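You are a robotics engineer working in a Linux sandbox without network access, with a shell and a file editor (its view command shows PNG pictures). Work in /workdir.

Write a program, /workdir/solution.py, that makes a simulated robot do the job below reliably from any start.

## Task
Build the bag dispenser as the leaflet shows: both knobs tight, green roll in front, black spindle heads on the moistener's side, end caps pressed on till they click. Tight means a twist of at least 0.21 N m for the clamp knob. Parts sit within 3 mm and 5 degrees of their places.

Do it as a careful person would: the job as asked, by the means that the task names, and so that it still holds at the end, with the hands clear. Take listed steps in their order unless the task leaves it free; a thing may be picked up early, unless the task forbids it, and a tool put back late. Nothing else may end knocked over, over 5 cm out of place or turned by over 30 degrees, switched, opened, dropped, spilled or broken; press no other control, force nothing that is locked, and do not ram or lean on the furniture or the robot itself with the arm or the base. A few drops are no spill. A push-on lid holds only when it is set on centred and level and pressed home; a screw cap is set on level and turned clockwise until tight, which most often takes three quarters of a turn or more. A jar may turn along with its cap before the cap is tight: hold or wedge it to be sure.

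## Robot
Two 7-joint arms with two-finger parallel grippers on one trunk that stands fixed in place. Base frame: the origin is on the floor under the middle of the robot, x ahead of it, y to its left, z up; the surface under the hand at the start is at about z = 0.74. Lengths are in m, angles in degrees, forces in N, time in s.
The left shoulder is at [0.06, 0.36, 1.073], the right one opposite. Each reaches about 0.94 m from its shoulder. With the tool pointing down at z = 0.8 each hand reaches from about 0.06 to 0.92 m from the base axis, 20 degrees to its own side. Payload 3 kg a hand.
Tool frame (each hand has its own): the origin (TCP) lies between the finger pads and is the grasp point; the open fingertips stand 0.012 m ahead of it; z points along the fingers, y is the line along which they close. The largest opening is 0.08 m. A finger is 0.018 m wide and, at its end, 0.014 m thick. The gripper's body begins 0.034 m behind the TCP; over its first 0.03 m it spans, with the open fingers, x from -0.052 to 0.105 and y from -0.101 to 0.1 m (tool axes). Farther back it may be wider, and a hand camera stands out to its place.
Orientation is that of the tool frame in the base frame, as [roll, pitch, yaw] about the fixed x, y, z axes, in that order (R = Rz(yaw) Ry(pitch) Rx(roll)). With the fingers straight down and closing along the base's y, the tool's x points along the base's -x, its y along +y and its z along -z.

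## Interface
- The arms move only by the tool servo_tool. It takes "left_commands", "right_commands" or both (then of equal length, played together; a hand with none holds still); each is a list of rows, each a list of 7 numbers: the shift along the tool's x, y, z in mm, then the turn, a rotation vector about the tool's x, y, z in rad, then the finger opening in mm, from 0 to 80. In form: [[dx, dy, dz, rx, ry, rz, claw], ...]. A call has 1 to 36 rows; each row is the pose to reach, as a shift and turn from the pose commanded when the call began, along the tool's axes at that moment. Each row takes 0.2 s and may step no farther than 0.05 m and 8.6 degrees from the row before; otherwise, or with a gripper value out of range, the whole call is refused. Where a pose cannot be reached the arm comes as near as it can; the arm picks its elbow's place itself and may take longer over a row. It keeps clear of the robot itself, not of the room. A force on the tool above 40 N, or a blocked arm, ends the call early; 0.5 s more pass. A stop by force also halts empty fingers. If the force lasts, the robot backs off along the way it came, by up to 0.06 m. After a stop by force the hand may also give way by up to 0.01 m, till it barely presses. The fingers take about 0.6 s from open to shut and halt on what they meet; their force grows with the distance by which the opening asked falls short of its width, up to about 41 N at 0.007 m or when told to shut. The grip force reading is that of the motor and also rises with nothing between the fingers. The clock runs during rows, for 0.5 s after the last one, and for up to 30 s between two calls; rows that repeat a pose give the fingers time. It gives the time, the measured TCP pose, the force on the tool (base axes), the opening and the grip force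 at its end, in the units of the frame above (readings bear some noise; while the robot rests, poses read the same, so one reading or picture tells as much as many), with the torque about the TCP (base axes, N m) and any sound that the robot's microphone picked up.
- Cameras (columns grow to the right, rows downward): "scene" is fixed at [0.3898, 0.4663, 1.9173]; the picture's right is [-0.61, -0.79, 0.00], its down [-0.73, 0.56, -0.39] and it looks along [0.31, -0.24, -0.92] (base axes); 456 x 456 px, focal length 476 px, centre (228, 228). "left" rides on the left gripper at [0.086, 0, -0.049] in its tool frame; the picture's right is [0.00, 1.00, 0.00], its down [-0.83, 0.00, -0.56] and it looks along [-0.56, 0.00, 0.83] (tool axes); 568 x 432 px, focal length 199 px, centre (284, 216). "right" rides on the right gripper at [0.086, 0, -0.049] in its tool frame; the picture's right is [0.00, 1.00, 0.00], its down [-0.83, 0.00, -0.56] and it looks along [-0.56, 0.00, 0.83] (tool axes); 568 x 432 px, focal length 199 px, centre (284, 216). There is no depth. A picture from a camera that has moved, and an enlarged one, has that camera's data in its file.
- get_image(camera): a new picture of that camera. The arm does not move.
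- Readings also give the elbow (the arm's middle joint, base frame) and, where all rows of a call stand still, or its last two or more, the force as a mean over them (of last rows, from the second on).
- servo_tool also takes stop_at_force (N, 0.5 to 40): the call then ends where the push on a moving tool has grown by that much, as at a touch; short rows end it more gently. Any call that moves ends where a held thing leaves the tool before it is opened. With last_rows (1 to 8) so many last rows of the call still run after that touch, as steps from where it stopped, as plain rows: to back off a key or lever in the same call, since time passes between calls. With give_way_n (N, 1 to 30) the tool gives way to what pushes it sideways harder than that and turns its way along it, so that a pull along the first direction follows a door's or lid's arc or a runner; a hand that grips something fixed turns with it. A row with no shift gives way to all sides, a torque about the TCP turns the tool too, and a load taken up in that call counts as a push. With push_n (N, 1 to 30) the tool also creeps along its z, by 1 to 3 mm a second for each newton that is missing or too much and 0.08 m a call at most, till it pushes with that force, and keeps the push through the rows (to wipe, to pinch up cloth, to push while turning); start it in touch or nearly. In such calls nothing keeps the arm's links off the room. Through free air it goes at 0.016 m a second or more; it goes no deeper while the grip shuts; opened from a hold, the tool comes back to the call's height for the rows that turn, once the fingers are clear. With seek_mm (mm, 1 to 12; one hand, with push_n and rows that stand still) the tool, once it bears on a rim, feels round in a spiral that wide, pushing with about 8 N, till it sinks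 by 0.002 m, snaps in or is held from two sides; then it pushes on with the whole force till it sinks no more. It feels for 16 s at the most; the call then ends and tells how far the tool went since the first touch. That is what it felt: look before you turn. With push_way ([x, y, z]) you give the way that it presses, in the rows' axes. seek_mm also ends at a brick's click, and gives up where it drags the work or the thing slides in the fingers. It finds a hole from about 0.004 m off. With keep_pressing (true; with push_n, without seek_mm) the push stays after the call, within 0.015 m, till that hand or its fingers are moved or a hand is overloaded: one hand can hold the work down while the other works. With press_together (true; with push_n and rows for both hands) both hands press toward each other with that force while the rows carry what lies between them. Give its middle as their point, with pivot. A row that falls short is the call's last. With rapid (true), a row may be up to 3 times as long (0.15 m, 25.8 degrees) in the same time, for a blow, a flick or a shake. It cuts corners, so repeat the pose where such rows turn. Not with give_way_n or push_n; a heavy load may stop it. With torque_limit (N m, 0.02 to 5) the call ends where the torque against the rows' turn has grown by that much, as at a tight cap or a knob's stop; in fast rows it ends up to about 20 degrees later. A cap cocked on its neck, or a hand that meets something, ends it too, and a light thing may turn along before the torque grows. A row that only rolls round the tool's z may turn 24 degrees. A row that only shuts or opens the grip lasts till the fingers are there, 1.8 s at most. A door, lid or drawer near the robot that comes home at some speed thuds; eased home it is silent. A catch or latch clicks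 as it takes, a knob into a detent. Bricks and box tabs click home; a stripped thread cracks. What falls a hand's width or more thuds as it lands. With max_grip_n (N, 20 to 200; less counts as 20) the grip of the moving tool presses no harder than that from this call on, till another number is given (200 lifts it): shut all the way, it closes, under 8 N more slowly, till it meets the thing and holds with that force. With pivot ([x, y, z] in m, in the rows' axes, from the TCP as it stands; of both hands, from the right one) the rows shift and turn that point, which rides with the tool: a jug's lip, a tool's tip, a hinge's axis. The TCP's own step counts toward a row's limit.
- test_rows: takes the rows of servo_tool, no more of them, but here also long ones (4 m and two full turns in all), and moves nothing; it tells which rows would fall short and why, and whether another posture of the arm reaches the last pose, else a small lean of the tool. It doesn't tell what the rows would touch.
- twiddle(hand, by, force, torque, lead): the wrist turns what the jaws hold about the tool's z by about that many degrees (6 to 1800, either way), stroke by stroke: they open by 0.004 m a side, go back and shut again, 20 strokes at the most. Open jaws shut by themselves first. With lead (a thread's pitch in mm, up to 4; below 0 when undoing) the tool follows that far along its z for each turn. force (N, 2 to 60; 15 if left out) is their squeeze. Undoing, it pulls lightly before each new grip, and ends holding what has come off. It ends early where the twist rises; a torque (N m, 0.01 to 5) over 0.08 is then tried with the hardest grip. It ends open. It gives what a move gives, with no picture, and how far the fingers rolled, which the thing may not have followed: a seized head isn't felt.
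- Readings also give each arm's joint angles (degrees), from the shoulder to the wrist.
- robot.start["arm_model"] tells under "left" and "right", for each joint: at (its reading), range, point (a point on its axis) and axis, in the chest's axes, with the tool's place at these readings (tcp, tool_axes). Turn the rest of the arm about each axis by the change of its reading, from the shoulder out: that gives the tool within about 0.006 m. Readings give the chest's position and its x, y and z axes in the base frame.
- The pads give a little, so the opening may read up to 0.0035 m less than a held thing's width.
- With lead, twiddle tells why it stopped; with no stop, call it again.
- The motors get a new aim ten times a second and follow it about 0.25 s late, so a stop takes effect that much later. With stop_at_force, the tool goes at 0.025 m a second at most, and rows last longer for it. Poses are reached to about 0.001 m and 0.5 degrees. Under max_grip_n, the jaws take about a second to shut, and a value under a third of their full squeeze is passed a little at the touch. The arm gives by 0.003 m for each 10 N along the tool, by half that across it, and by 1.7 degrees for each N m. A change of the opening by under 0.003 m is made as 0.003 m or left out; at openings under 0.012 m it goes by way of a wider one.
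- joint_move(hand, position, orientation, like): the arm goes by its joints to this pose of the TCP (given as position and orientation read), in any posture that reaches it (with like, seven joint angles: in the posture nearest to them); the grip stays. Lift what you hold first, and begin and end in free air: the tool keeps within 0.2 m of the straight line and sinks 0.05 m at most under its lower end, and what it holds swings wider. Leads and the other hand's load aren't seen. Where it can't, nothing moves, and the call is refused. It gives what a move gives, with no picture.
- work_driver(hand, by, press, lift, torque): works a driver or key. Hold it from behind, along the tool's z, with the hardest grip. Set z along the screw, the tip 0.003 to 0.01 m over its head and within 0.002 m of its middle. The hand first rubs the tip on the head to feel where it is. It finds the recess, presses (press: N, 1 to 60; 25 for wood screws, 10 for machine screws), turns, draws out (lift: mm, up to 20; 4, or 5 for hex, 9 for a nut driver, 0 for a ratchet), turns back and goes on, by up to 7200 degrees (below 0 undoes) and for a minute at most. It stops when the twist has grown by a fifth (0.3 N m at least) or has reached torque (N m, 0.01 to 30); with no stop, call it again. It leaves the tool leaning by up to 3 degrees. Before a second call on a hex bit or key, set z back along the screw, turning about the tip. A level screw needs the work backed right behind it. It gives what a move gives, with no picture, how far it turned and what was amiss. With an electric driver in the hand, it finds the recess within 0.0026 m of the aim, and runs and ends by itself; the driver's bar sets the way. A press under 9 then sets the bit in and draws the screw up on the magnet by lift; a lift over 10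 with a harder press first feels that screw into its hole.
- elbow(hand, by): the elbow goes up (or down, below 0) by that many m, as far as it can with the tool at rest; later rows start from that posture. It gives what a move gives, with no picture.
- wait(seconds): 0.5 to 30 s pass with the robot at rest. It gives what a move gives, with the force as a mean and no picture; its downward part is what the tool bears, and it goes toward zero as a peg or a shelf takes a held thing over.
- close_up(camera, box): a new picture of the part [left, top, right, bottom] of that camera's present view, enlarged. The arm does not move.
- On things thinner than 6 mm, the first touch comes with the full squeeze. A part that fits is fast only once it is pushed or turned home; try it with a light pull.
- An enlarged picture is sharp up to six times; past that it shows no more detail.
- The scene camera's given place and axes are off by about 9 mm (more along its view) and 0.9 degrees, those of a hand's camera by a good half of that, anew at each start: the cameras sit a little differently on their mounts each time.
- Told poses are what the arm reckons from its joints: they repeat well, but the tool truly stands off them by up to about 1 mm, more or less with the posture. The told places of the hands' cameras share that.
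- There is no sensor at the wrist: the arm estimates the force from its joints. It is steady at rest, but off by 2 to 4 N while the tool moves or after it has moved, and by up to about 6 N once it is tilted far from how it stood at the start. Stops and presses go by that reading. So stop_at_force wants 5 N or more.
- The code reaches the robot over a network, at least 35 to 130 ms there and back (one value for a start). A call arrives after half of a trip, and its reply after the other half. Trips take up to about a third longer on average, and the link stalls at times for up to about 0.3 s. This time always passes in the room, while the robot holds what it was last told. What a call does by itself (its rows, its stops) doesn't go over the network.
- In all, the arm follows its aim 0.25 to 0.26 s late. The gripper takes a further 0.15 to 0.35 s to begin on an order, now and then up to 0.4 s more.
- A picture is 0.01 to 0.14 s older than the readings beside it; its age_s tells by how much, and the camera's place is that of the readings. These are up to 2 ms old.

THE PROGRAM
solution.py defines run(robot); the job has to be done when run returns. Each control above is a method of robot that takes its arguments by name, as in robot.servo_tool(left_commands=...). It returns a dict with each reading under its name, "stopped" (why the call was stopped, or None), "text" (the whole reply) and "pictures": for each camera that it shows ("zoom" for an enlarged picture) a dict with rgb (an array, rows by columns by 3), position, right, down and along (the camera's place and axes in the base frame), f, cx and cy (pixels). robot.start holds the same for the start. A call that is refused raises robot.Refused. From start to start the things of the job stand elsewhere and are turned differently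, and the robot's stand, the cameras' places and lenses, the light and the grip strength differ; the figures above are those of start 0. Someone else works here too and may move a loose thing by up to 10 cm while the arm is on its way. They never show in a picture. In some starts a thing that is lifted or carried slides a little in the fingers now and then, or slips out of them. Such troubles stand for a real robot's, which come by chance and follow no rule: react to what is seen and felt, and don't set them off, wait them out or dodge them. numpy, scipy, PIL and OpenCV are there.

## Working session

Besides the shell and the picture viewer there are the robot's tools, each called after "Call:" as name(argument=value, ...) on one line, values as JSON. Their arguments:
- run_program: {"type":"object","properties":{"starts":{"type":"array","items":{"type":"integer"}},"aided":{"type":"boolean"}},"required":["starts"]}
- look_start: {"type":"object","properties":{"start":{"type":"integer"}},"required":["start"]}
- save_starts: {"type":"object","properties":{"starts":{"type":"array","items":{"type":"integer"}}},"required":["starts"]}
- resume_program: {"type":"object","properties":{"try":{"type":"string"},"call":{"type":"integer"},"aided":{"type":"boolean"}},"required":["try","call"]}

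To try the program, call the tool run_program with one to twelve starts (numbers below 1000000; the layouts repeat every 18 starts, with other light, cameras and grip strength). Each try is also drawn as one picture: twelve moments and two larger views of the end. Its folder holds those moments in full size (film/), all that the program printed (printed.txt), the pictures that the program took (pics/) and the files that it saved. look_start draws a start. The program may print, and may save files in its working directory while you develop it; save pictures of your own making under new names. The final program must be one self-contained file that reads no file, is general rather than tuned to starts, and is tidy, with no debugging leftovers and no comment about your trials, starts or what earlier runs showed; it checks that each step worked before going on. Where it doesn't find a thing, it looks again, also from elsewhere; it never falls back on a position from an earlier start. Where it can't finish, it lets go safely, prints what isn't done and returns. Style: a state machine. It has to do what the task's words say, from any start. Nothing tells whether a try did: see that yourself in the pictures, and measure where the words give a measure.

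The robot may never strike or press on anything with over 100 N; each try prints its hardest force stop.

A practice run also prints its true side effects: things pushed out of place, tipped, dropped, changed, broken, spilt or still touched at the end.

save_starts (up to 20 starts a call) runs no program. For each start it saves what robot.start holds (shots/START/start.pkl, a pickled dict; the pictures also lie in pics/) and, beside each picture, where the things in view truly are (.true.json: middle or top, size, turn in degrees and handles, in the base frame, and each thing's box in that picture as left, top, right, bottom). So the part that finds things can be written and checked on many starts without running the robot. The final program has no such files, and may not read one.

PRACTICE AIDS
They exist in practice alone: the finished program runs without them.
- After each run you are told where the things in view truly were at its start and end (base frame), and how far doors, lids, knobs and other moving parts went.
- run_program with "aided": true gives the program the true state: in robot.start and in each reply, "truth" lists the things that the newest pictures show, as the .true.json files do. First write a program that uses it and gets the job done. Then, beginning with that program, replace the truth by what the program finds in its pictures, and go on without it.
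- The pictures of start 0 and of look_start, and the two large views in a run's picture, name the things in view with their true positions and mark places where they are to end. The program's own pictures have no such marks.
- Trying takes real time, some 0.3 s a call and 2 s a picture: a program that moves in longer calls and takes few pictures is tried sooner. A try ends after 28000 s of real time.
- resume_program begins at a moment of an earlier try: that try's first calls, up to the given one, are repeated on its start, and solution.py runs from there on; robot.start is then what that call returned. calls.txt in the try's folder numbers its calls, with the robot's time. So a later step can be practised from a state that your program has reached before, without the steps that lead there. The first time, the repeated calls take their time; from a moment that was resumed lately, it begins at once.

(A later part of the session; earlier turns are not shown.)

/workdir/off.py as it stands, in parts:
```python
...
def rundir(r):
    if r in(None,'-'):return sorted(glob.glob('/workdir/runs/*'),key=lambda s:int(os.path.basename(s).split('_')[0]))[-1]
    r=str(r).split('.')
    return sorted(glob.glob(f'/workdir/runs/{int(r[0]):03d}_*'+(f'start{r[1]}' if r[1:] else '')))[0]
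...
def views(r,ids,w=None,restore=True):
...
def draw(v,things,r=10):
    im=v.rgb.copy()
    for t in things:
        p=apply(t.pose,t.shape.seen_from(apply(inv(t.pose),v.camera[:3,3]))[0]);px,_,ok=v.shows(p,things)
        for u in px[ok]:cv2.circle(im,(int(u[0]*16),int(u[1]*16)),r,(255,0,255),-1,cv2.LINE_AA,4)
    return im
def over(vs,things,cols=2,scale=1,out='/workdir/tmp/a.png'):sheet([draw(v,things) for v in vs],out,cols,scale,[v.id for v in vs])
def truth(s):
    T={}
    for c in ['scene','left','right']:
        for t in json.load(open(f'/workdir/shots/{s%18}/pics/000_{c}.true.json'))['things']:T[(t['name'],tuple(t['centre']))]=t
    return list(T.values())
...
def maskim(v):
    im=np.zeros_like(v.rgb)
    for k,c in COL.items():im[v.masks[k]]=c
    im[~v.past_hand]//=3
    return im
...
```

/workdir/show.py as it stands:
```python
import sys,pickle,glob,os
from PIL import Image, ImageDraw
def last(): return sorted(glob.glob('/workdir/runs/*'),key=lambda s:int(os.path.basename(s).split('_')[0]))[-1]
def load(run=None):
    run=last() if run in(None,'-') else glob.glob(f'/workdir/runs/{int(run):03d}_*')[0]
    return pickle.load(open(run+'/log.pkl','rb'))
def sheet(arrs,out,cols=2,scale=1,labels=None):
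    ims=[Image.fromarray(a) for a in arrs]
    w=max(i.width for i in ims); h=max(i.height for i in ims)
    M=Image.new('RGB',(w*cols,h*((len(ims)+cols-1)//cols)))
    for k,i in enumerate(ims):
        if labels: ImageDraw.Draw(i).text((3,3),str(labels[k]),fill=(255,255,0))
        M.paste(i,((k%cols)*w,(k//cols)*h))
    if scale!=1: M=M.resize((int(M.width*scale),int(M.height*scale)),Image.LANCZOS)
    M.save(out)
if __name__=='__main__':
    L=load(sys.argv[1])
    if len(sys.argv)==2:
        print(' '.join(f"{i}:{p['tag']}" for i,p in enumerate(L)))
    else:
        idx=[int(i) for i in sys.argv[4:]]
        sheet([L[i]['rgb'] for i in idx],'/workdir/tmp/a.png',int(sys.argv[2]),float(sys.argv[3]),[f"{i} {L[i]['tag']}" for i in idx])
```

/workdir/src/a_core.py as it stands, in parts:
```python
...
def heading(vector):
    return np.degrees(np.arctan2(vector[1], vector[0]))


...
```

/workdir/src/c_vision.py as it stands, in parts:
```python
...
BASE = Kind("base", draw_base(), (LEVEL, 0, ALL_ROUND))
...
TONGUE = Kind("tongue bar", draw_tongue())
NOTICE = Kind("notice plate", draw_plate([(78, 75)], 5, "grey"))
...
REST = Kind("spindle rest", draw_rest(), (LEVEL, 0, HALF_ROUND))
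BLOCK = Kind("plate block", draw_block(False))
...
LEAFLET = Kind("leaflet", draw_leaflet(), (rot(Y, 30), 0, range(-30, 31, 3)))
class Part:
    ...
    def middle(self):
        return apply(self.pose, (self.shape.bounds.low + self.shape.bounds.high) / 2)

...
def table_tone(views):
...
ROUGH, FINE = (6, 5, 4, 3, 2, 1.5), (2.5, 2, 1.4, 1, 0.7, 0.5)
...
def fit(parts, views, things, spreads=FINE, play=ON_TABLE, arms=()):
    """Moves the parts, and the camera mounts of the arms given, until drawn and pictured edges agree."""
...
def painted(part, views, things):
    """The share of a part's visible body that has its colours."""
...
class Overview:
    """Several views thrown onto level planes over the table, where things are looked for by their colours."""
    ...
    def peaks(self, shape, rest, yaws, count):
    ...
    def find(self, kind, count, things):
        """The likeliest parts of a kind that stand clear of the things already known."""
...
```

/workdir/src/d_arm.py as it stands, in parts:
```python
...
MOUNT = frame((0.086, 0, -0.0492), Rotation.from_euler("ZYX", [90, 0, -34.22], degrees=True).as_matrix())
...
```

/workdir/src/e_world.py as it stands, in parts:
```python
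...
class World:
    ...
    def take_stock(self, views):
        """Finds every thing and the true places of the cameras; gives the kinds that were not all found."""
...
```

Call:
run_program(starts=[20,21,22,23,24,26,27,29,30,31,32,34])

```text
start 20: the program ran to its end; ended at 41 s after 18 calls; force stops 0; side effects: none; picture: runs/018_start20/film.png
truly, at the start (base frame, m): dispenser base middle [0.773, 0.158, 0.754], turned 156.0 degrees; dispenser cheek middle [0.839, -0.091, 0.782], turned 33.0 degrees; dispenser cheek middle [0.885, 0.379, 0.782], turned 103.0 degrees; green produce roll middle [0.612, 0.482, 0.765], turned -172.0 degrees; roll spindle middle [0.615, -0.215, 0.766], turned 166.0 degrees; red produce roll middle [0.695, 0.429, 0.765], turned -171.0 degrees; roll spindle middle [0.673, -0.232, 0.766], turned 166.0 degrees; tongue bar middle [0.877, 0.579, 0.771], turned -117.0 degrees; notice plate middle [0.926, 0.553, 0.785], turned -117.0 degrees; finger moistener middle [0.84, -0.246, 0.756], turned 35.0 degrees; clamp knob middle [0.648, -0.069, 0.755], turned -74.0 degrees; clamp knob middle [0.724, -0.11, 0.755], turned -86.0 degrees; end cap middle [0.764, 0.504, 0.751], turned -140.0 degrees; end cap middle [0.65, 0.607, 0.751], turned 156.0 degrees; spindle rest middle [0.647, -0.212, 0.754], turned -106.0 degrees
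truly, at the end (base frame, m): dispenser base middle [0.773, 0.158, 0.754], turned 156.0 degrees; dispenser cheek middle [0.839, -0.091, 0.782], turned 33.0 degrees; dispenser cheek middle [0.885, 0.379, 0.782], turned 103.0 degrees; green produce roll middle [0.612, 0.482, 0.765], turned -172.0 degrees; roll spindle middle [0.615, -0.215, 0.766], turned 166.0 degrees; red produce roll middle [0.695, 0.429, 0.765], turned -171.0 degrees; roll spindle middle [0.673, -0.232, 0.766], turned 166.0 degrees; tongue bar middle [0.877, 0.579, 0.771], turned -117.0 degrees; notice plate middle [0.926, 0.553, 0.785], turned -117.0 degrees; finger moistener middle [0.84, -0.246, 0.756], turned 35.0 degrees; clamp knob middle [0.648, -0.069, 0.755], turned -74.0 degrees; clamp knob middle [0.724, -0.11, 0.755], turned -86.0 degrees; end cap middle [0.764, 0.504, 0.751], turned -140.0 degrees; end cap middle [0.65, 0.607, 0.751], turned 156.0 degrees; bread bag roll middle [0.674, -0.587, 0.762], turned 0.0 degrees; snack bag roll middle [0.674, -0.662, 0.762], turned 0.0 degrees

start 21: the program ran to its end; ended at 40 s after 18 calls; force stops 0; side effects: none; picture: runs/018_start21/film.png
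truly, at the start (base frame, m): dispenser base middle [0.769, 0.058, 0.754], turned 55.0 degrees; dispenser cheek middle [0.864, -0.235, 0.782], turned 66.0 degrees; dispenser cheek middle [0.958, 0.385, 0.782], turned -8.0 degrees; green produce roll middle [0.615, 0.345, 0.765], turned -174.0 degrees; roll spindle middle [0.645, -0.312, 0.766], turned 153.0 degrees; red produce roll middle [0.737, 0.341, 0.765], turned 178.0 degrees; roll spindle middle [0.697, -0.341, 0.766], turned 153.0 degrees; tongue bar middle [0.806, 0.438, 0.771], turned -90.0 degrees; notice plate middle [0.862, 0.438, 0.785], turned -90.0 degrees; finger moistener middle [0.862, -0.381, 0.756], turned -99.0 degrees; clamp knob middle [0.656, -0.175, 0.755], turned -83.0 degrees; clamp knob middle [0.594, -0.178, 0.755], turned -100.0 degrees; end cap middle [0.678, 0.405, 0.751], turned -165.0 degrees; end cap middle [0.634, 0.453, 0.751], turned -171.0 degrees; spindle rest middle [0.677, -0.316, 0.754], turned -120.0 degrees; plate block middle [0.834, 0.438, 0.75], turned -90.0 degrees
truly, at the end (base frame, m): dispenser base middle [0.769, 0.058, 0.754], turned 55.0 degrees; dispenser cheek middle [0.864, -0.235, 0.782], turned 66.0 degrees; dispenser cheek middle [0.958, 0.385, 0.782], turned -8.0 degrees; green produce roll middle [0.615, 0.345, 0.765], turned -174.0 degrees; roll spindle middle [0.645, -0.312, 0.766], turned 153.0 degrees; red produce roll middle [0.737, 0.341, 0.765], turned 178.0 degrees; roll spindle middle [0.697, -0.341, 0.766], turned 153.0 degrees; tongue bar middle [0.806, 0.438, 0.771], turned -90.0 degrees; notice plate middle [0.862, 0.438, 0.785], turned -90.0 degrees; finger moistener middle [0.862, -0.381, 0.756], turned -99.0 degrees; clamp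 knob middle [0.656, -0.175, 0.755], turned -83.0 degrees; clamp knob middle [0.594, -0.178, 0.755], turned -100.0 degrees; end cap middle [0.678, 0.405, 0.751], turned -165.0 degrees; end cap middle [0.634, 0.453, 0.751], turned -171.0 degrees; bread bag roll middle [0.674, -0.687, 0.762], turned 0.0 degrees; spindle rest middle [0.677, -0.316, 0.754], turned -120.0 degrees

start 22: the program ran to its end; ended at 40 s after 18 calls; force stops 0; side effects: none; picture: runs/018_start22/film.png
truly, at the start (base frame, m): dispenser base middle [0.757, 0.093, 0.754], turned 148.0 degrees; dispenser cheek middle [0.856, -0.126, 0.782], turned -91.0 degrees; dispenser cheek middle [0.884, 0.327, 0.782], turned 93.0 degrees; green produce roll middle [0.623, 0.413, 0.765], turned -149.0 degrees; roll spindle middle [0.621, -0.308, 0.766], turned -164.0 degrees; red produce roll middle [0.721, 0.38, 0.765], turned -178.0 degrees; roll spindle middle [0.679, -0.293, 0.766], turned -164.0 degrees; tongue bar middle [0.834, 0.51, 0.771], turned -126.0 degrees; notice plate middle [0.88, 0.477, 0.785], turned -126.0 degrees; finger moistener middle [0.769, -0.212, 0.756], turned -155.0 degrees; clamp knob middle [0.591, -0.127, 0.755], turned -67.0 degrees; clamp knob middle [0.73, -0.124, 0.755], turned -134.0 degrees; end cap middle [0.661, 0.525, 0.751], turned 169.0 degrees; end cap middle [0.714, 0.504, 0.751], turned 179.0 degrees; spindle rest middle [0.647, -0.289, 0.754], turned -76.0 degrees
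truly, at the end (base frame, m): dispenser base middle [0.757, 0.093, 0.754], turned 148.0 degrees; dispenser cheek middle [0.856, -0.126, 0.782], turned -91.0 degrees; dispenser cheek middle [0.884, 0.327, 0.782], turned 93.0 degrees; green produce roll middle [0.623, 0.413, 0.765], turned -149.0 degrees; roll spindle middle [0.621, -0.308, 0.766], turned -164.0 degrees; red produce roll middle [0.721, 0.38, 0.765], turned -178.0 degrees; roll spindle middle [0.679, -0.293, 0.766], turned -164.0 degrees; tongue bar middle [0.834, 0.51, 0.771], turned -126.0 degrees; notice plate middle [0.88, 0.477, 0.785], turned -126.0 degrees; finger moistener middle [0.769, -0.212, 0.756], turned -155.0 degrees; clamp knob middle [0.591, -0.127, 0.755], turned -67.0 degrees; clamp knob middle [0.73, -0.124, 0.755], turned -134.0 degrees; end cap middle [0.661, 0.525, 0.751], turned 169.0 degrees; end cap middle [0.714, 0.504, 0.751], turned 179.0 degrees; bread bag roll middle [0.674, -0.637, 0.762], turned 0.0 degrees; snack bag roll middle [0.674, -0.712, 0.762], turned 0.0 degrees

start 23: the program ran to its end; ended at 40 s after 18 calls; force stops 0; side effects: none; picture: runs/018_start23/film.png
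truly, at the start (base frame, m): dispenser base middle [0.751, -0.103, 0.754], turned -1.0 degrees; dispenser cheek middle [0.827, -0.276, 0.782], turned -87.0 degrees; dispenser cheek middle [0.917, 0.119, 0.782], turned 66.0 degrees; green produce roll middle [0.616, 0.212, 0.765], turned -167.0 degrees; roll spindle middle [0.64, -0.443, 0.766], turned -179.0 degrees; red produce roll middle [0.7, 0.262, 0.765], turned 180.0 degrees; roll spindle middle [0.7, -0.444, 0.766], turned -179.0 degrees; tongue bar middle [0.826, 0.373, 0.771], turned -83.0 degrees; notice plate middle [0.881, 0.38, 0.785], turned -83.0 degrees; finger moistener middle [0.839, -0.388, 0.756], turned 65.0 degrees; clamp knob middle [0.623, -0.264, 0.755], turned 82.0 degrees; clamp knob middle [0.7, -0.23, 0.755], turned -100.0 degrees; end cap middle [0.604, 0.357, 0.751], turned 166.0 degrees; end cap middle [0.764, 0.413, 0.751], turned -170.0 degrees; spindle rest middle [0.671, -0.432, 0.754], turned -92.0 degrees
truly, at the end (base frame, m): dispenser base middle [0.751, -0.103, 0.754], turned -1.0 degrees; dispenser cheek middle [0.827, -0.276, 0.782], turned -87.0 degrees; dispenser cheek middle [0.917, 0.119, 0.782], turned 66.0 degrees; green produce roll middle [0.616, 0.212, 0.765], turned -167.0 degrees; roll spindle middle [0.64, -0.443, 0.766], turned -179.0 degrees; red produce roll middle [0.7, 0.262, 0.765], turned 180.0 degrees; roll spindle middle [0.7, -0.444, 0.766], turned -179.0 degrees; tongue bar middle [0.826, 0.373, 0.771], turned -83.0 degrees; notice plate middle [0.881, 0.38, 0.785], turned -83.0 degrees; finger moistener middle [0.839, -0.388, 0.756], turned 65.0 degrees; clamp knob middle [0.623, -0.264, 0.755], turned 82.0 degrees; clamp knob middle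 [0.7, -0.23, 0.755], turned -100.0 degrees; end cap middle [0.604, 0.357, 0.751], turned 166.0 degrees; end cap middle [0.764, 0.413, 0.751], turned -170.0 degrees; spindle rest middle [0.671, -0.432, 0.754], turned -92.0 degrees; plate block middle [0.853, 0.376, 0.75], turned -83.0 degrees

start 24: the program ran to its end; ended at 39 s after 18 calls; force stops 0; side effects: none; picture: runs/018_start24/film.png
truly, at the start (base frame, m): dispenser base middle [0.697, 0.053, 0.754], turned -121.0 degrees; dispenser cheek middle [0.867, -0.202, 0.782], turned -114.0 degrees; dispenser cheek middle [0.951, 0.232, 0.782], turned -87.0 degrees; green produce roll middle [0.637, 0.306, 0.765], turned -168.0 degrees; roll spindle middle [0.623, -0.385, 0.766], turned 172.0 degrees; red produce roll middle [0.724, 0.293, 0.765], turned 180.0 degrees; roll spindle middle [0.682, -0.396, 0.766], turned 172.0 degrees; tongue bar middle [0.829, 0.416, 0.771], turned -115.0 degrees; notice plate middle [0.879, 0.392, 0.785], turned -115.0 degrees; finger moistener middle [0.852, -0.39, 0.756], turned -60.0 degrees; clamp knob middle [0.72, -0.153, 0.755], turned -61.0 degrees; clamp knob middle [0.644, -0.214, 0.755], turned -81.0 degrees; end cap middle [0.621, 0.427, 0.751], turned -178.0 degrees; end cap middle [0.687, 0.439, 0.751], turned -147.0 degrees; spindle rest middle [0.655, -0.379, 0.754], turned -101.0 degrees
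truly, at the end (base frame, m): dispenser base middle [0.697, 0.053, 0.754], turned -121.0 degrees; dispenser cheek middle [0.867, -0.202, 0.782], turned -114.0 degrees; dispenser cheek middle [0.951, 0.232, 0.782], turned -87.0 degrees; green produce roll middle [0.637, 0.306, 0.765], turned -168.0 degrees; roll spindle middle [0.623, -0.385, 0.766], turned 172.0 degrees; red produce roll middle [0.724, 0.293, 0.765], turned 180.0 degrees; roll spindle middle [0.682, -0.396, 0.766], turned 172.0 degrees; tongue bar middle [0.829, 0.416, 0.771], turned -115.0 degrees; notice plate middle [0.879, 0.392, 0.785], turned -115.0 degrees; finger moistener middle [0.852, -0.39, 0.756], turned -60.0 degrees; clamp knob middle [0.72, -0.153, 0.755], turned -61.0 degrees; clamp knob middle [0.644, -0.214, 0.755], turned -81.0 degrees; end cap middle [0.621, 0.427, 0.751], turned -178.0 degrees; end cap middle [0.687, 0.439, 0.751], turned -147.0 degrees; spindle rest middle [0.655, -0.379, 0.754], turned -101.0 degrees; plate block middle [0.854, 0.404, 0.75], turned -115.0 degrees

start 26: the program ran to its end; ended at 39 s after 18 calls; force stops 0; side effects: none; picture: runs/018_start26/film.png
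truly, at the start (base frame, m): dispenser base middle [0.781, 0.031, 0.754], turned 161.0 degrees; dispenser cheek middle [0.842, -0.168, 0.782], turned -93.0 degrees; dispenser cheek middle [0.957, 0.261, 0.782], turned 62.0 degrees; green produce roll middle [0.622, 0.36, 0.765], turned 153.0 degrees; roll spindle middle [0.65, -0.358, 0.766], turned -174.0 degrees; red produce roll middle [0.742, 0.249, 0.765], turned 180.0 degrees; roll spindle middle [0.71, -0.354, 0.766], turned -174.0 degrees; tongue bar middle [0.897, 0.455, 0.771], turned -76.0 degrees; notice plate middle [0.951, 0.469, 0.785], turned -76.0 degrees; finger moistener middle [0.807, -0.332, 0.756], turned 44.0 degrees; clamp knob middle [0.609, -0.183, 0.755], turned -84.0 degrees; clamp knob middle [0.684, -0.194, 0.755], turned -71.0 degrees; end cap middle [0.717, 0.53, 0.751], turned 157.0 degrees; end cap middle [0.82, 0.492, 0.751], turned 149.0 degrees; spindle rest middle [0.679, -0.344, 0.754], turned -86.0 degrees
truly, at the end (base frame, m): dispenser base middle [0.781, 0.031, 0.754], turned 161.0 degrees; dispenser cheek middle [0.842, -0.168, 0.782], turned -93.0 degrees; dispenser cheek middle [0.957, 0.261, 0.782], turned 62.0 degrees; green produce roll middle [0.622, 0.36, 0.765], turned 153.0 degrees; roll spindle middle [0.65, -0.358, 0.766], turned -174.0 degrees; red produce roll middle [0.742, 0.249, 0.765], turned 180.0 degrees; roll spindle middle [0.71, -0.354, 0.766], turned -174.0 degrees; tongue bar middle [0.897, 0.455, 0.771], turned -76.0 degrees; notice plate middle [0.951, 0.469, 0.785], turned -76.0 degrees; finger moistener middle [0.807, -0.332, 0.756], turned 44.0 degrees; clamp knob middle [0.609, -0.183, 0.755], turned -84.0 degrees; clamp knob middle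 [0.684, -0.194, 0.755], turned -71.0 degrees; end cap middle [0.717, 0.53, 0.751], turned 157.0 degrees; end cap middle [0.82, 0.492, 0.751], turned 149.0 degrees; bread bag roll middle [0.674, -0.687, 0.762], turned 0.0 degrees; spindle rest middle [0.679, -0.344, 0.754], turned -86.0 degrees

start 27: the program ran to its end; ended at 40 s after 18 calls; force stops 0; side effects: none; picture: runs/018_start27/film.png
truly, at the start (base frame, m): dispenser base middle [0.792, 0.141, 0.754], turned 142.0 degrees; dispenser cheek middle [0.91, -0.177, 0.782], turned 3.0 degrees; dispenser cheek middle [0.894, 0.367, 0.782], turned 83.0 degrees; green produce roll middle [0.621, 0.4, 0.765], turned 149.0 degrees; roll spindle middle [0.668, -0.221, 0.766], turned -166.0 degrees; red produce roll middle [0.734, 0.428, 0.765], turned 155.0 degrees; roll spindle middle [0.727, -0.209, 0.766], turned -166.0 degrees; tongue bar middle [0.885, 0.55, 0.771], turned -117.0 degrees; notice plate middle [0.935, 0.524, 0.785], turned -117.0 degrees; finger moistener middle [0.802, -0.09, 0.756], turned 35.0 degrees; clamp knob middle [0.595, -0.087, 0.755], turned 54.0 degrees; clamp knob middle [0.659, -0.071, 0.755], turned -90.0 degrees; end cap middle [0.744, 0.528, 0.751], turned 155.0 degrees; end cap middle [0.678, 0.591, 0.751], turned 144.0 degrees; spindle rest middle [0.695, -0.203, 0.754], turned -78.0 degrees
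truly, at the end (base frame, m): dispenser base middle [0.792, 0.141, 0.754], turned 142.0 degrees; dispenser cheek middle [0.91, -0.177, 0.782], turned 3.0 degrees; dispenser cheek middle [0.894, 0.367, 0.782], turned 83.0 degrees; green produce roll middle [0.621, 0.4, 0.765], turned 149.0 degrees; roll spindle middle [0.668, -0.221, 0.766], turned -166.0 degrees; red produce roll middle [0.734, 0.428, 0.765], turned 155.0 degrees; roll spindle middle [0.727, -0.209, 0.766], turned -166.0 degrees; tongue bar middle [0.885, 0.55, 0.771], turned -117.0 degrees; notice plate middle [0.935, 0.524, 0.785], turned -117.0 degrees; finger moistener middle [0.802, -0.09, 0.756], turned 35.0 degrees; clamp knob middle [0.595, -0.087, 0.755], turned 54.0 degrees; clamp knob middle [0.659, -0.071, 0.755], turned -90.0 degrees; end cap middle [0.744, 0.528, 0.751], turned 155.0 degrees; end cap middle [0.678, 0.591, 0.751], turned 144.0 degrees; bread bag roll middle [0.674, -0.587, 0.762], turned 0.0 degrees; snack bag roll middle [0.674, -0.662, 0.762], turned 0.0 degrees

start 29: the program ran to its end; ended at 40 s after 18 calls; force stops 0; side effects: none; picture: runs/018_start29/film.png
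truly, at the start (base frame, m): dispenser base middle [0.725, 0.092, 0.754], turned -107.0 degrees; dispenser cheek middle [0.88, -0.218, 0.782], turned -90.0 degrees; dispenser cheek middle [0.964, 0.211, 0.782], turned 27.0 degrees; green produce roll middle [0.611, 0.369, 0.765], turned 176.0 degrees; roll spindle middle [0.666, -0.367, 0.766], turned -176.0 degrees; red produce roll middle [0.717, 0.375, 0.765], turned 167.0 degrees; roll spindle middle [0.726, -0.365, 0.766], turned -176.0 degrees; tongue bar middle [0.84, 0.475, 0.771], turned -111.0 degrees; notice plate middle [0.893, 0.454, 0.785], turned -111.0 degrees; finger moistener middle [0.831, -0.311, 0.756], turned -123.0 degrees; clamp knob middle [0.591, -0.135, 0.755], turned -79.0 degrees; clamp knob middle [0.692, -0.223, 0.755], turned 75.0 degrees; end cap middle [0.649, 0.459, 0.751], turned 179.0 degrees; end cap middle [0.638, 0.502, 0.751], turned -158.0 degrees; spindle rest middle [0.695, -0.354, 0.754], turned -88.0 degrees
truly, at the end (base frame, m): dispenser base middle [0.725, 0.092, 0.754], turned -107.0 degrees; dispenser cheek middle [0.88, -0.218, 0.782], turned -90.0 degrees; dispenser cheek middle [0.964, 0.211, 0.782], turned 27.0 degrees; roll spindle middle [0.666, -0.367, 0.766], turned -176.0 degrees; red produce roll middle [0.717, 0.375, 0.765], turned 167.0 degrees; roll spindle middle [0.726, -0.365, 0.766], turned -176.0 degrees; tongue bar middle [0.84, 0.475, 0.771], turned -111.0 degrees; notice plate middle [0.893, 0.454, 0.785], turned -111.0 degrees; finger moistener middle [0.831, -0.311, 0.756], turned -123.0 degrees; clamp knob middle [0.591, -0.135, 0.755], turned -79.0 degrees; clamp knob middle [0.692, -0.223, 0.755], turned 75.0 degrees; end cap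 middle [0.638, 0.502, 0.751], turned -158.0 degrees; bread bag roll middle [0.674, -0.687, 0.762], turned 0.0 degrees; spindle rest middle [0.695, -0.354, 0.754], turned -88.0 degrees; snack bag roll middle [0.674, -0.762, 0.762], turned 0.0 degrees; plate block middle [0.866, 0.465, 0.75], turned -111.0 degrees

start 30: the program ran to its end; ended at 40 s after 18 calls; force stops 0; side effects: none; picture: runs/018_start30/film.png
truly, at the start (base frame, m): dispenser base middle [0.786, 0.093, 0.754], turned -115.0 degrees; dispenser cheek middle [0.839, -0.177, 0.782], turned 117.0 degrees; dispenser cheek middle [0.864, 0.327, 0.782], turned 97.0 degrees; green produce roll middle [0.605, 0.363, 0.765], turned 179.0 degrees; roll spindle middle [0.612, -0.291, 0.766], turned -165.0 degrees; red produce roll middle [0.704, 0.365, 0.765], turned 160.0 degrees; roll spindle middle [0.67, -0.278, 0.766], turned -165.0 degrees; tongue bar middle [0.889, 0.506, 0.771], turned -106.0 degrees; notice plate middle [0.943, 0.491, 0.785], turned -106.0 degrees; finger moistener middle [0.804, -0.323, 0.756], turned -121.0 degrees; clamp knob middle [0.601, -0.146, 0.755], turned -107.0 degrees; clamp knob middle [0.591, -0.053, 0.755], turned -74.0 degrees; end cap middle [0.593, 0.473, 0.751], turned 179.0 degrees; end cap middle [0.648, 0.504, 0.751], turned 175.0 degrees; spindle rest middle [0.639, -0.272, 0.754], turned -77.0 degrees
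truly, at the end (base frame, m): dispenser base middle [0.786, 0.093, 0.754], turned -115.0 degrees; dispenser cheek middle [0.839, -0.177, 0.782], turned 117.0 degrees; dispenser cheek middle [0.864, 0.327, 0.782], turned 97.0 degrees; green produce roll middle [0.605, 0.363, 0.765], turned 179.0 degrees; roll spindle middle [0.612, -0.291, 0.766], turned -165.0 degrees; red produce roll middle [0.704, 0.365, 0.765], turned 160.0 degrees; roll spindle middle [0.67, -0.278, 0.766], turned -165.0 degrees; tongue bar middle [0.889, 0.506, 0.771], turned -106.0 degrees; notice plate middle [0.943, 0.491, 0.785], turned -106.0 degrees; finger moistener middle [0.804, -0.323, 0.756], turned -121.0 degrees; clamp knob middle [0.601, -0.146, 0.755], turned -107.0 degrees; clamp knob middle [0.591, -0.053, 0.755], turned -74.0 degrees; end cap middle [0.648, 0.504, 0.751], turned 175.0 degrees; bread bag roll middle [0.674, -0.637, 0.762], turned 0.0 degrees; snack bag roll middle [0.674, -0.712, 0.762], turned 0.0 degrees; spindle rest middle [0.639, -0.272, 0.754], turned -77.0 degrees

start 31: the program ran to its end; ended at 39 s after 18 calls; force stops 0; side effects: none; picture: runs/018_start31/film.png
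truly, at the start (base frame, m): dispenser base middle [0.736, 0.156, 0.754], turned 37.0 degrees; dispenser cheek middle [0.844, -0.107, 0.782], turned -84.0 degrees; dispenser cheek middle [0.869, 0.374, 0.782], turned 90.0 degrees; green produce roll middle [0.632, 0.408, 0.765], turned 162.0 degrees; roll spindle middle [0.653, -0.223, 0.766], turned 178.0 degrees; red produce roll middle [0.736, 0.45, 0.765], turned -173.0 degrees; roll spindle middle [0.713, -0.229, 0.766], turned 178.0 degrees; tongue bar middle [0.837, 0.523, 0.771], turned -68.0 degrees; notice plate middle [0.889, 0.544, 0.785], turned -68.0 degrees; finger moistener middle [0.83, -0.237, 0.756], turned -115.0 degrees; clamp knob middle [0.607, -0.095, 0.755], turned 68.0 degrees; clamp knob middle [0.672, -0.05, 0.755], turned -107.0 degrees; end cap middle [0.66, 0.503, 0.751], turned -176.0 degrees; end cap middle [0.615, 0.542, 0.751], turned 173.0 degrees; spindle rest middle [0.684, -0.214, 0.754], turned -95.0 degrees
truly, at the end (base frame, m): dispenser base middle [0.736, 0.156, 0.754], turned 37.0 degrees; dispenser cheek middle [0.844, -0.107, 0.782], turned -84.0 degrees; dispenser cheek middle [0.869, 0.374, 0.782], turned 90.0 degrees; green produce roll middle [0.632, 0.408, 0.765], turned 162.0 degrees; roll spindle middle [0.653, -0.223, 0.766], turned 178.0 degrees; red produce roll middle [0.736, 0.45, 0.765], turned -173.0 degrees; roll spindle middle [0.713, -0.229, 0.766], turned 178.0 degrees; tongue bar middle [0.837, 0.523, 0.771], turned -68.0 degrees; notice plate middle [0.889, 0.544, 0.785], turned -68.0 degrees; finger moistener middle [0.83, -0.237, 0.756], turned -115.0 degrees; clamp knob middle [0.607, -0.095, 0.755], turned 68.0 degrees; clamp knob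 middle [0.672, -0.05, 0.755], turned -107.0 degrees; end cap middle [0.66, 0.503, 0.751], turned -176.0 degrees; end cap middle [0.615, 0.542, 0.751], turned 173.0 degrees; bread bag roll middle [0.674, -0.587, 0.762], turned 0.0 degrees; snack bag roll middle [0.674, -0.662, 0.762], turned 0.0 degrees

start 32: the program ran to its end; ended at 40 s after 18 calls; force stops 0; side effects: none; picture: runs/018_start32/film.png
truly, at the start (base frame, m): dispenser base middle [0.802, 0.014, 0.754], turned 95.0 degrees; dispenser cheek middle [0.878, -0.238, 0.782], turned 86.0 degrees; dispenser cheek middle [0.849, 0.282, 0.782], turned 9.0 degrees; green produce roll middle [0.637, 0.27, 0.765], turned 160.0 degrees; roll spindle middle [0.643, -0.357, 0.766], turned -144.0 degrees; red produce roll middle [0.723, 0.32, 0.765], turned -180.0 degrees; roll spindle middle [0.693, -0.324, 0.766], turned -144.0 degrees; tongue bar middle [0.792, 0.487, 0.771], turned -91.0 degrees; notice plate middle [0.848, 0.486, 0.785], turned -91.0 degrees; finger moistener middle [0.849, -0.366, 0.756], turned -75.0 degrees; clamp knob middle [0.599, -0.126, 0.755], turned -95.0 degrees; clamp knob middle [0.678, -0.172, 0.755], turned -87.0 degrees; end cap middle [0.647, 0.502, 0.751], turned -152.0 degrees; end cap middle [0.628, 0.459, 0.751], turned -175.0 degrees; spindle rest middle [0.661, -0.33, 0.754], turned -56.0 degrees
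truly, at the end (base frame, m): dispenser base middle [0.802, 0.014, 0.754], turned 95.0 degrees; dispenser cheek middle [0.878, -0.238, 0.782], turned 86.0 degrees; dispenser cheek middle [0.849, 0.282, 0.782], turned 9.0 degrees; green produce roll middle [0.637, 0.27, 0.765], turned 160.0 degrees; roll spindle middle [0.643, -0.357, 0.766], turned -144.0 degrees; red produce roll middle [0.723, 0.32, 0.765], turned -180.0 degrees; roll spindle middle [0.693, -0.324, 0.766], turned -144.0 degrees; tongue bar middle [0.792, 0.487, 0.771], turned -91.0 degrees; notice plate middle [0.848, 0.486, 0.785], turned -91.0 degrees; finger moistener middle [0.849, -0.366, 0.756], turned -75.0 degrees; clamp knob middle [0.599, -0.126, 0.755], turned -95.0 degrees; clamp knob middle [0.678, -0.172, 0.755], turned -87.0 degrees; bread bag roll middle [0.674, -0.687, 0.762], turned 0.0 degrees; spindle rest middle [0.661, -0.33, 0.754], turned -56.0 degrees; snack bag roll middle [0.674, -0.762, 0.762], turned 0.0 degrees; plate block middle [0.82, 0.486, 0.75], turned -91.0 degrees

start 34: the program ran to its end; ended at 39 s after 18 calls; force stops 0; side effects: none; picture: runs/018_start34/film.png
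truly, at the start (base frame, m): dispenser base middle [0.793, 0.034, 0.754], turned -10.0 degrees; dispenser cheek middle [0.846, -0.181, 0.782], turned 96.0 degrees; dispenser cheek middle [0.928, 0.228, 0.782], turned -74.0 degrees; green produce roll middle [0.593, 0.34, 0.765], turned 177.0 degrees; roll spindle middle [0.609, -0.274, 0.766], turned 177.0 degrees; red produce roll middle [0.784, 0.277, 0.765], turned -173.0 degrees; roll spindle middle [0.669, -0.28, 0.766], turned 177.0 degrees; tongue bar middle [0.86, 0.486, 0.771], turned -55.0 degrees; notice plate middle [0.905, 0.518, 0.785], turned -55.0 degrees; finger moistener middle [0.792, -0.306, 0.756], turned -42.0 degrees; clamp knob middle [0.605, -0.057, 0.755], turned 5.0 degrees; clamp knob middle [0.699, -0.161, 0.755], turned -97.0 degrees; end cap middle [0.586, 0.443, 0.751], turned 165.0 degrees; end cap middle [0.659, 0.544, 0.751], turned 178.0 degrees; spindle rest middle [0.64, -0.265, 0.754], turned -95.0 degrees
truly, at the end (base frame, m): dispenser base middle [0.793, 0.034, 0.754], turned -10.0 degrees; dispenser cheek middle [0.846, -0.181, 0.782], turned 96.0 degrees; dispenser cheek middle [0.928, 0.228, 0.782], turned -74.0 degrees; green produce roll middle [0.593, 0.34, 0.765], turned 177.0 degrees; roll spindle middle [0.609, -0.274, 0.766], turned 177.0 degrees; red produce roll middle [0.784, 0.277, 0.765], turned -173.0 degrees; roll spindle middle [0.669, -0.28, 0.766], turned 177.0 degrees; tongue bar middle [0.86, 0.486, 0.771], turned -55.0 degrees; notice plate middle [0.905, 0.518, 0.785], turned -55.0 degrees; finger moistener middle [0.792, -0.306, 0.756], turned -42.0 degrees; clamp knob middle [0.605, -0.057, 0.755], turned 5.0 degrees; clamp knob middle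 [0.699, -0.161, 0.755], turned -97.0 degrees; end cap middle [0.586, 0.443, 0.751], turned 165.0 degrees; end cap middle [0.659, 0.544, 0.751], turned 178.0 degrees; bread bag roll middle [0.674, -0.637, 0.762], turned 0.0 degrees; snack bag roll middle [0.674, -0.712, 0.762], turned 0.0 degrees
```

```bash
cd /workdir && cat > t1.py <<'E'
from off import *
import time
NM={'base':'dispenser base','cheek':'dispenser cheek','knob':'clamp knob','spindle':'roll spindle','red roll':'red produce roll','green roll':'green produce roll','moistener':'finger moistener','tongue bar':'tongue bar'}
def check(w,s):
    T=truth(s);out=[]
    for t in w.things:
        c=[np.linalg.norm(np.array(u['centre'][:2])-t.middle[:2]) for u in T if u['name']==NM.get(t.kind.name,t.kind.name)]
        e=min(c)*1000 if c else 0
        if t.kind not in (NOTICE,TONGUE,BLOCK) and t.support<0.38 or e>2.5: out.append(f"{t.kind.name[-5:]} {t.support:.2f}/{e:.1f}")
    return ', '.join(out)
if __name__=='__main__':
  for r in sys.argv[1:]:
    w,vs=views(r,range(8));s=int(rundir(r).split('start')[1]);t=time.time()
    for a in w.arms:a.mount=MOUNT
    w.things=[];m=w.take_stock(vs);print(r,[k.name for k in m],round(time.time()-t),round(w.edge,3),check(w,s),flush=True)
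  over(vs,w.things,4,.75)
E
export OMP_NUM_THREADS=1; python3 t1.py 18.20 18.21 18.22 18.23 18.24 18.26 & python3 t1.py 18.27 18.29 18.30 18.31 18.32 18.34; wait
```

```text
18.20 ['spindle'] 11 0.548  rest 0.31/1.8, indle 0.36/1.5
18.27 ['leaflet'] 15 0.552 block 0.36/0.0,  rest 0.30/0.8, indle 0.37/0.7, indle 0.36/2.5, d cap 0.37/0.7
18.21 ['spindle rest'] 13 0.552 aflet 0.22/0.0, block 0.35/0.0, tener 0.33/1.7, indle 0.37/2.3, indle 0.30/3.7, d cap 0.34/0.5, d cap 0.22/1.1
18.29 [] 17 0.552  rest 0.25/7.3, d cap 0.39/2.7
18.22 [] 15 0.552 aflet 0.37/0.0
18.30 ['leaflet'] 15 0.548 block 0.36/0.0,  rest 0.21/1.8, tener 0.34/2.5, indle 0.36/1.9, indle 0.23/1.8, knob 0.33/2.1, knob 0.28/1.8
18.23 ['leaflet'] 13 0.552 block 0.55/3.2,  rest 0.37/0.6,  roll 0.50/3.2,  roll 0.56/3.8, d cap 0.46/3.2, d cap 0.37/2.5
18.31 ['leaflet'] 14 0.552  rest 0.29/2.1, tener 0.37/0.5, indle 0.38/0.9, indle 0.33/1.3
18.24 ['spindle rest'] 13 0.552 tener 0.26/1.6, indle 0.26/2.1, knob 0.37/1.0, knob 0.36/0.8, d cap 0.36/0.8
18.32 ['spindle rest'] 15 0.552 
18.26 ['leaflet'] 13 0.552  rest 0.34/1.3
18.34 ['spindle rest'] 12 0.552 d cap 0.36/4.2
```

```bash
cd /workdir && cat > t4.py <<'E'
from off import *
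ims=[];lab=[]
for r in sys.argv[2:]:
    w,vs=views(r,range(8))
    for a in w.arms:a.table_tone=table_tone([v for v in vs if v.arm is a])
    for i in map(int,sys.argv[1].split(',')):ims+=[vs[i].rgb,maskim(vs[i])];lab+=[f'{r} {i}','']
sheet(ims,'/workdir/tmp/a.png',4,.75,lab)
E
python3 t4.py 0,6 18.20 18.21 18.30 18.24 18.32
```

```text
(no output)
```

View /workdir/tmp/a.png

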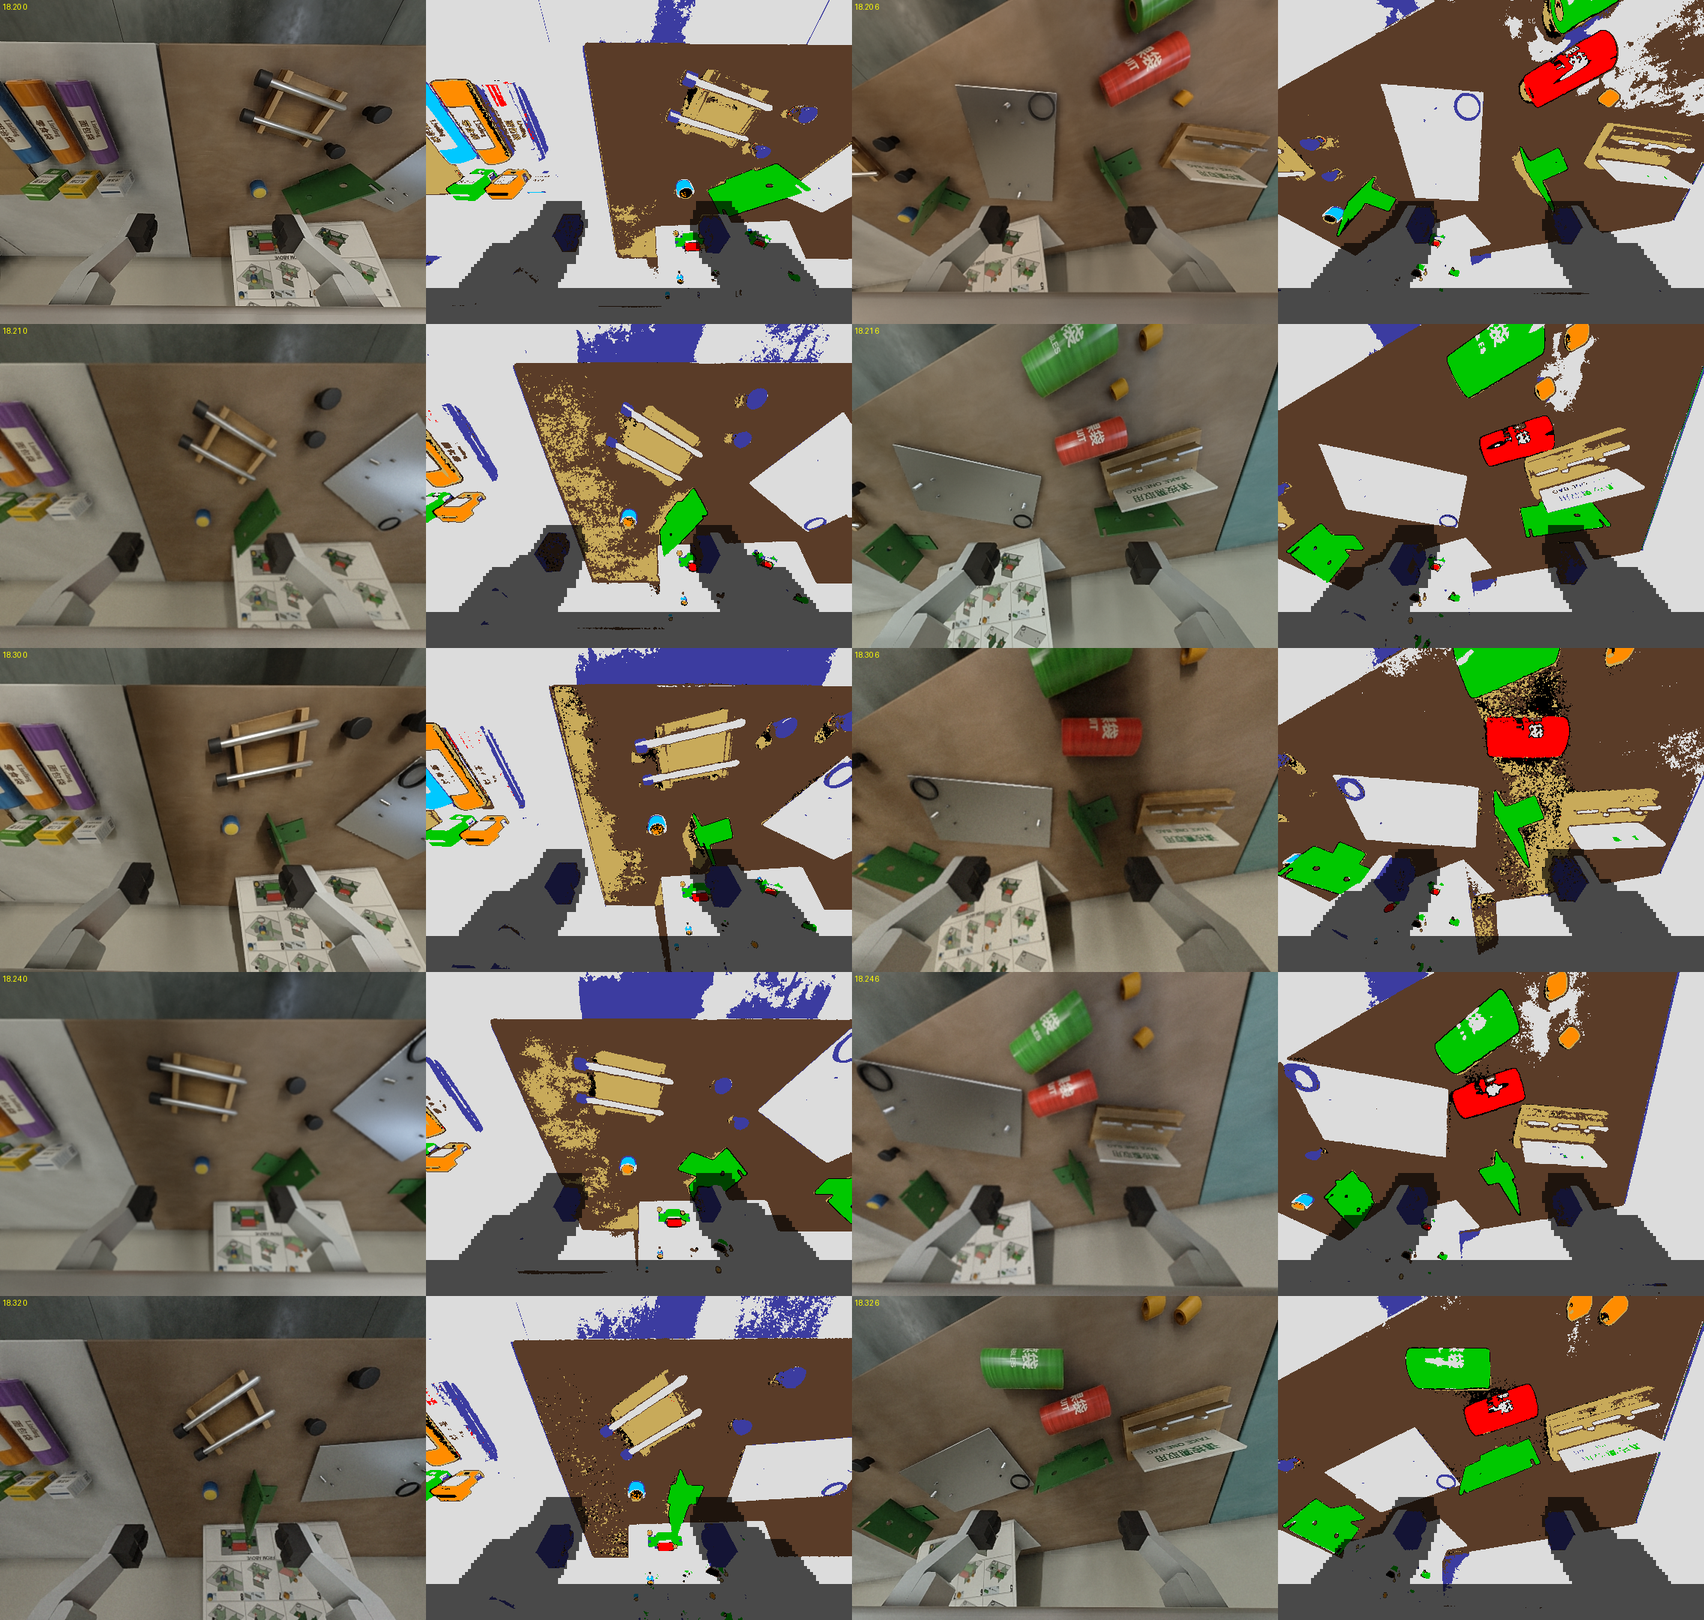

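```bash
cd /workdir && cat > t5.py <<'E'
from off import *
ims=[];lab=[]
for r in sys.argv[1:]:
    w,vs=views(r,range(8))
    for a in w.arms:a.table_tone=table_tone([v for v in vs if v.arm is a])
    o=[]
    for v in (vs[0],vs[6]):
        s=v.shades;g=np.linalg.norm(s[:,2:]-s[:,:-2],axis=2)
        o.append(f"tone {np.exp(v.arm.table_tone).round()} grad {np.percentile(g,[30,50,90,99]).round(1)}")
    print(r,*o)
    fit(Overview(vs).find(BASE, 1, []), vs, [], (8, 6, 5, 4, 3, 2, 2), arms=w.arms)
    ov=Overview(vs)
    for kind in (LEAFLET,REST):
        for pose in ov.peaks(kind.shape,*kind.rests[0],3):
            p=Part(kind,pose);fit([p],vs,[],ROUGH);print('   ',kind.name,pose[:2,3].round(3),round(heading(pose[:3,1])-90),'->',p.pose[:2,3].round(3),round(heading(p.pose[:3,1])-90),round(p.support,2),round(painted(p,vs,[]),2))
            if kind is LEAFLET and len(ims)%2==0: ims.append(draw(vs[2],[p],16))
    ims.append(draw(vs[6],[Part(LEAFLET,next(ov.peaks(LEAFLET.shape,*LEAFLET.rests[0],1)))],16))
sheet(ims,'/workdir/tmp/a.png',4,.7,list(range(len(ims))))
E
python3 t5.py 18.21 18.23 18.27 18.30 18.32 18.26
```

```text
18.21 tone [109.  92.  71.] grad [ 1.7  2.4 12.6 64.3] tone [111. 101.  80.] grad [ 1.1  1.8 14.2 84.5]
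    leaflet [ 1.11 -0.07] 0 -> [ 1.11 -0.07] 3 0.22 0.91
    leaflet [ 1.11 -0.04] 0 -> [ 1.1  -0.04] 2 0.16 0.9
    leaflet [ 1.11 -0.1 ] 0 -> [ 1.11 -0.11] 2 0.14 0.91
    spindle rest [ 0.73 -0.42] -220 -> [ 0.73 -0.42] -219 0.05 0.34
    spindle rest [0.74 0.4 ] 0 -> [0.73 0.4 ] -3 0.04 0.26
    spindle rest [0.83 0.4 ] -270 -> [0.83 0.4 ] -270 0.2 0.67
18.23 tone [116. 101.  81.] grad [ 1.3  1.9 12.  75.3] tone [98. 84. 64.] grad [ 1.4  2.1 12.8 84.1]
    leaflet [ 1.11 -0.35] 0 -> [ 1.1  -0.35] -3 0.19 0.99
    leaflet [ 1.11 -0.38] 0 -> [ 1.1  -0.38] -3 0.14 1.0
    leaflet [ 1.11 -0.32] 0 -> [ 1.1  -0.32] -1 0.15 0.99
    spindle rest [0.81 0.7 ] 0 -> [0.81 0.71] 1 0.09 0.41
    spindle rest [ 0.67 -0.43] -270 -> [ 0.67 -0.43] 89 0.37 0.73
    spindle rest [ 0.72 -0.47] -200 -> [ 0.71 -0.47] -201 0.08 0.6
18.27 tone [110.  90.  70.] grad [  2.1   3.1  14.8 101.2] tone [108.  90.  65.] grad [ 1.6  2.4 11.7 58.2]
    leaflet [1.11 0.07] 0 -> [1.11 0.07] 2 0.12 0.95
    leaflet [1.11 0.11] 0 -> [1.11 0.11] 0 0.14 0.95
    leaflet [1.11 0.04] 0 -> [1.11 0.04] 2 0.14 0.94
    spindle rest [ 0.7  -0.21] -260 -> [ 0.69 -0.2 ] -258 0.3 0.65
    spindle rest [ 0.6  -0.23] 10 -> [ 0.6  -0.23] 9 0.06 0.27
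    spindle rest [ 0.72 -0.3 ] -260 -> [ 0.71 -0.3 ] -258 0.09 0.31
18.30 tone [105.  89.  65.] grad [ 1.4  2.2 18.2 89.4] tone [106.  87.  62.] grad [ 2.3  3.2 12.3 66.2]
    leaflet [ 1.11 -0.05] 0 -> [ 1.11 -0.05] 1 0.17 0.85
    leaflet [1.11 0.02] 0 -> [1.11 0.02] 2 0.11 0.86
    leaflet [ 1.11 -0.02] 0 -> [ 1.11 -0.03] 2 0.13 0.85
    spindle rest [ 0.74 -0.26] 10 -> [ 0.73 -0.26] 6 0.04 0.23
    spindle rest [0.94 0.42] -220 -> [0.94 0.42] -221 0.05 0.35
    spindle rest [ 0.64 -0.28] -260 -> [ 0.64 -0.27] -257 0.21 0.57
18.32 tone [93. 79. 61.] grad [ 2.   2.9 13.1 80.3] tone [91. 80. 60.] grad [ 1.7  2.5 10.9 79.8]
    leaflet [ 1.   -0.18] 6 -> [ 1.01 -0.18] 2 0.51 0.82
    leaflet [0.71 0.02] 6 -> [0.71 0.02] 5 0.25 0.89
    leaflet [0.7  0.05] 6 -> [0.71 0.05] 5 0.24 0.8
    spindle rest [0.73 0.45] 0 -> [0.73 0.45] -1 0.08 0.37
    spindle rest [0.88 0.49] 0 -> [0.88 0.49] 1 0.06 0.37
    spindle rest [0.82 0.45] -270 -> [0.82 0.45] 90 0.14 0.54
18.26 tone [93. 78. 59.] grad [ 1.   1.6 12.5 75.9] tone [98. 87. 67.] grad [ 1.5  2.2 11.  77.5]
    leaflet [ 1.11 -0.19] 0 -> [ 1.11 -0.19] 1 0.1 0.93
    leaflet [ 1.11 -0.22] 0 -> [ 1.11 -0.22] 2 0.14 0.9
    leaflet [ 1.11 -0.16] 0 -> [ 1.11 -0.17] 1 0.17 0.94
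    spindle rest [ 0.68 -0.34] -270 -> [ 0.68 -0.34] -267 0.34 0.65
    spindle rest [ 0.78 -0.34] 0 -> [ 0.78 -0.34] 3 0.06 0.31
    spindle rest [0.82 0.48] 10 -> [0.82 0.47] 12 0.04 0.32
```

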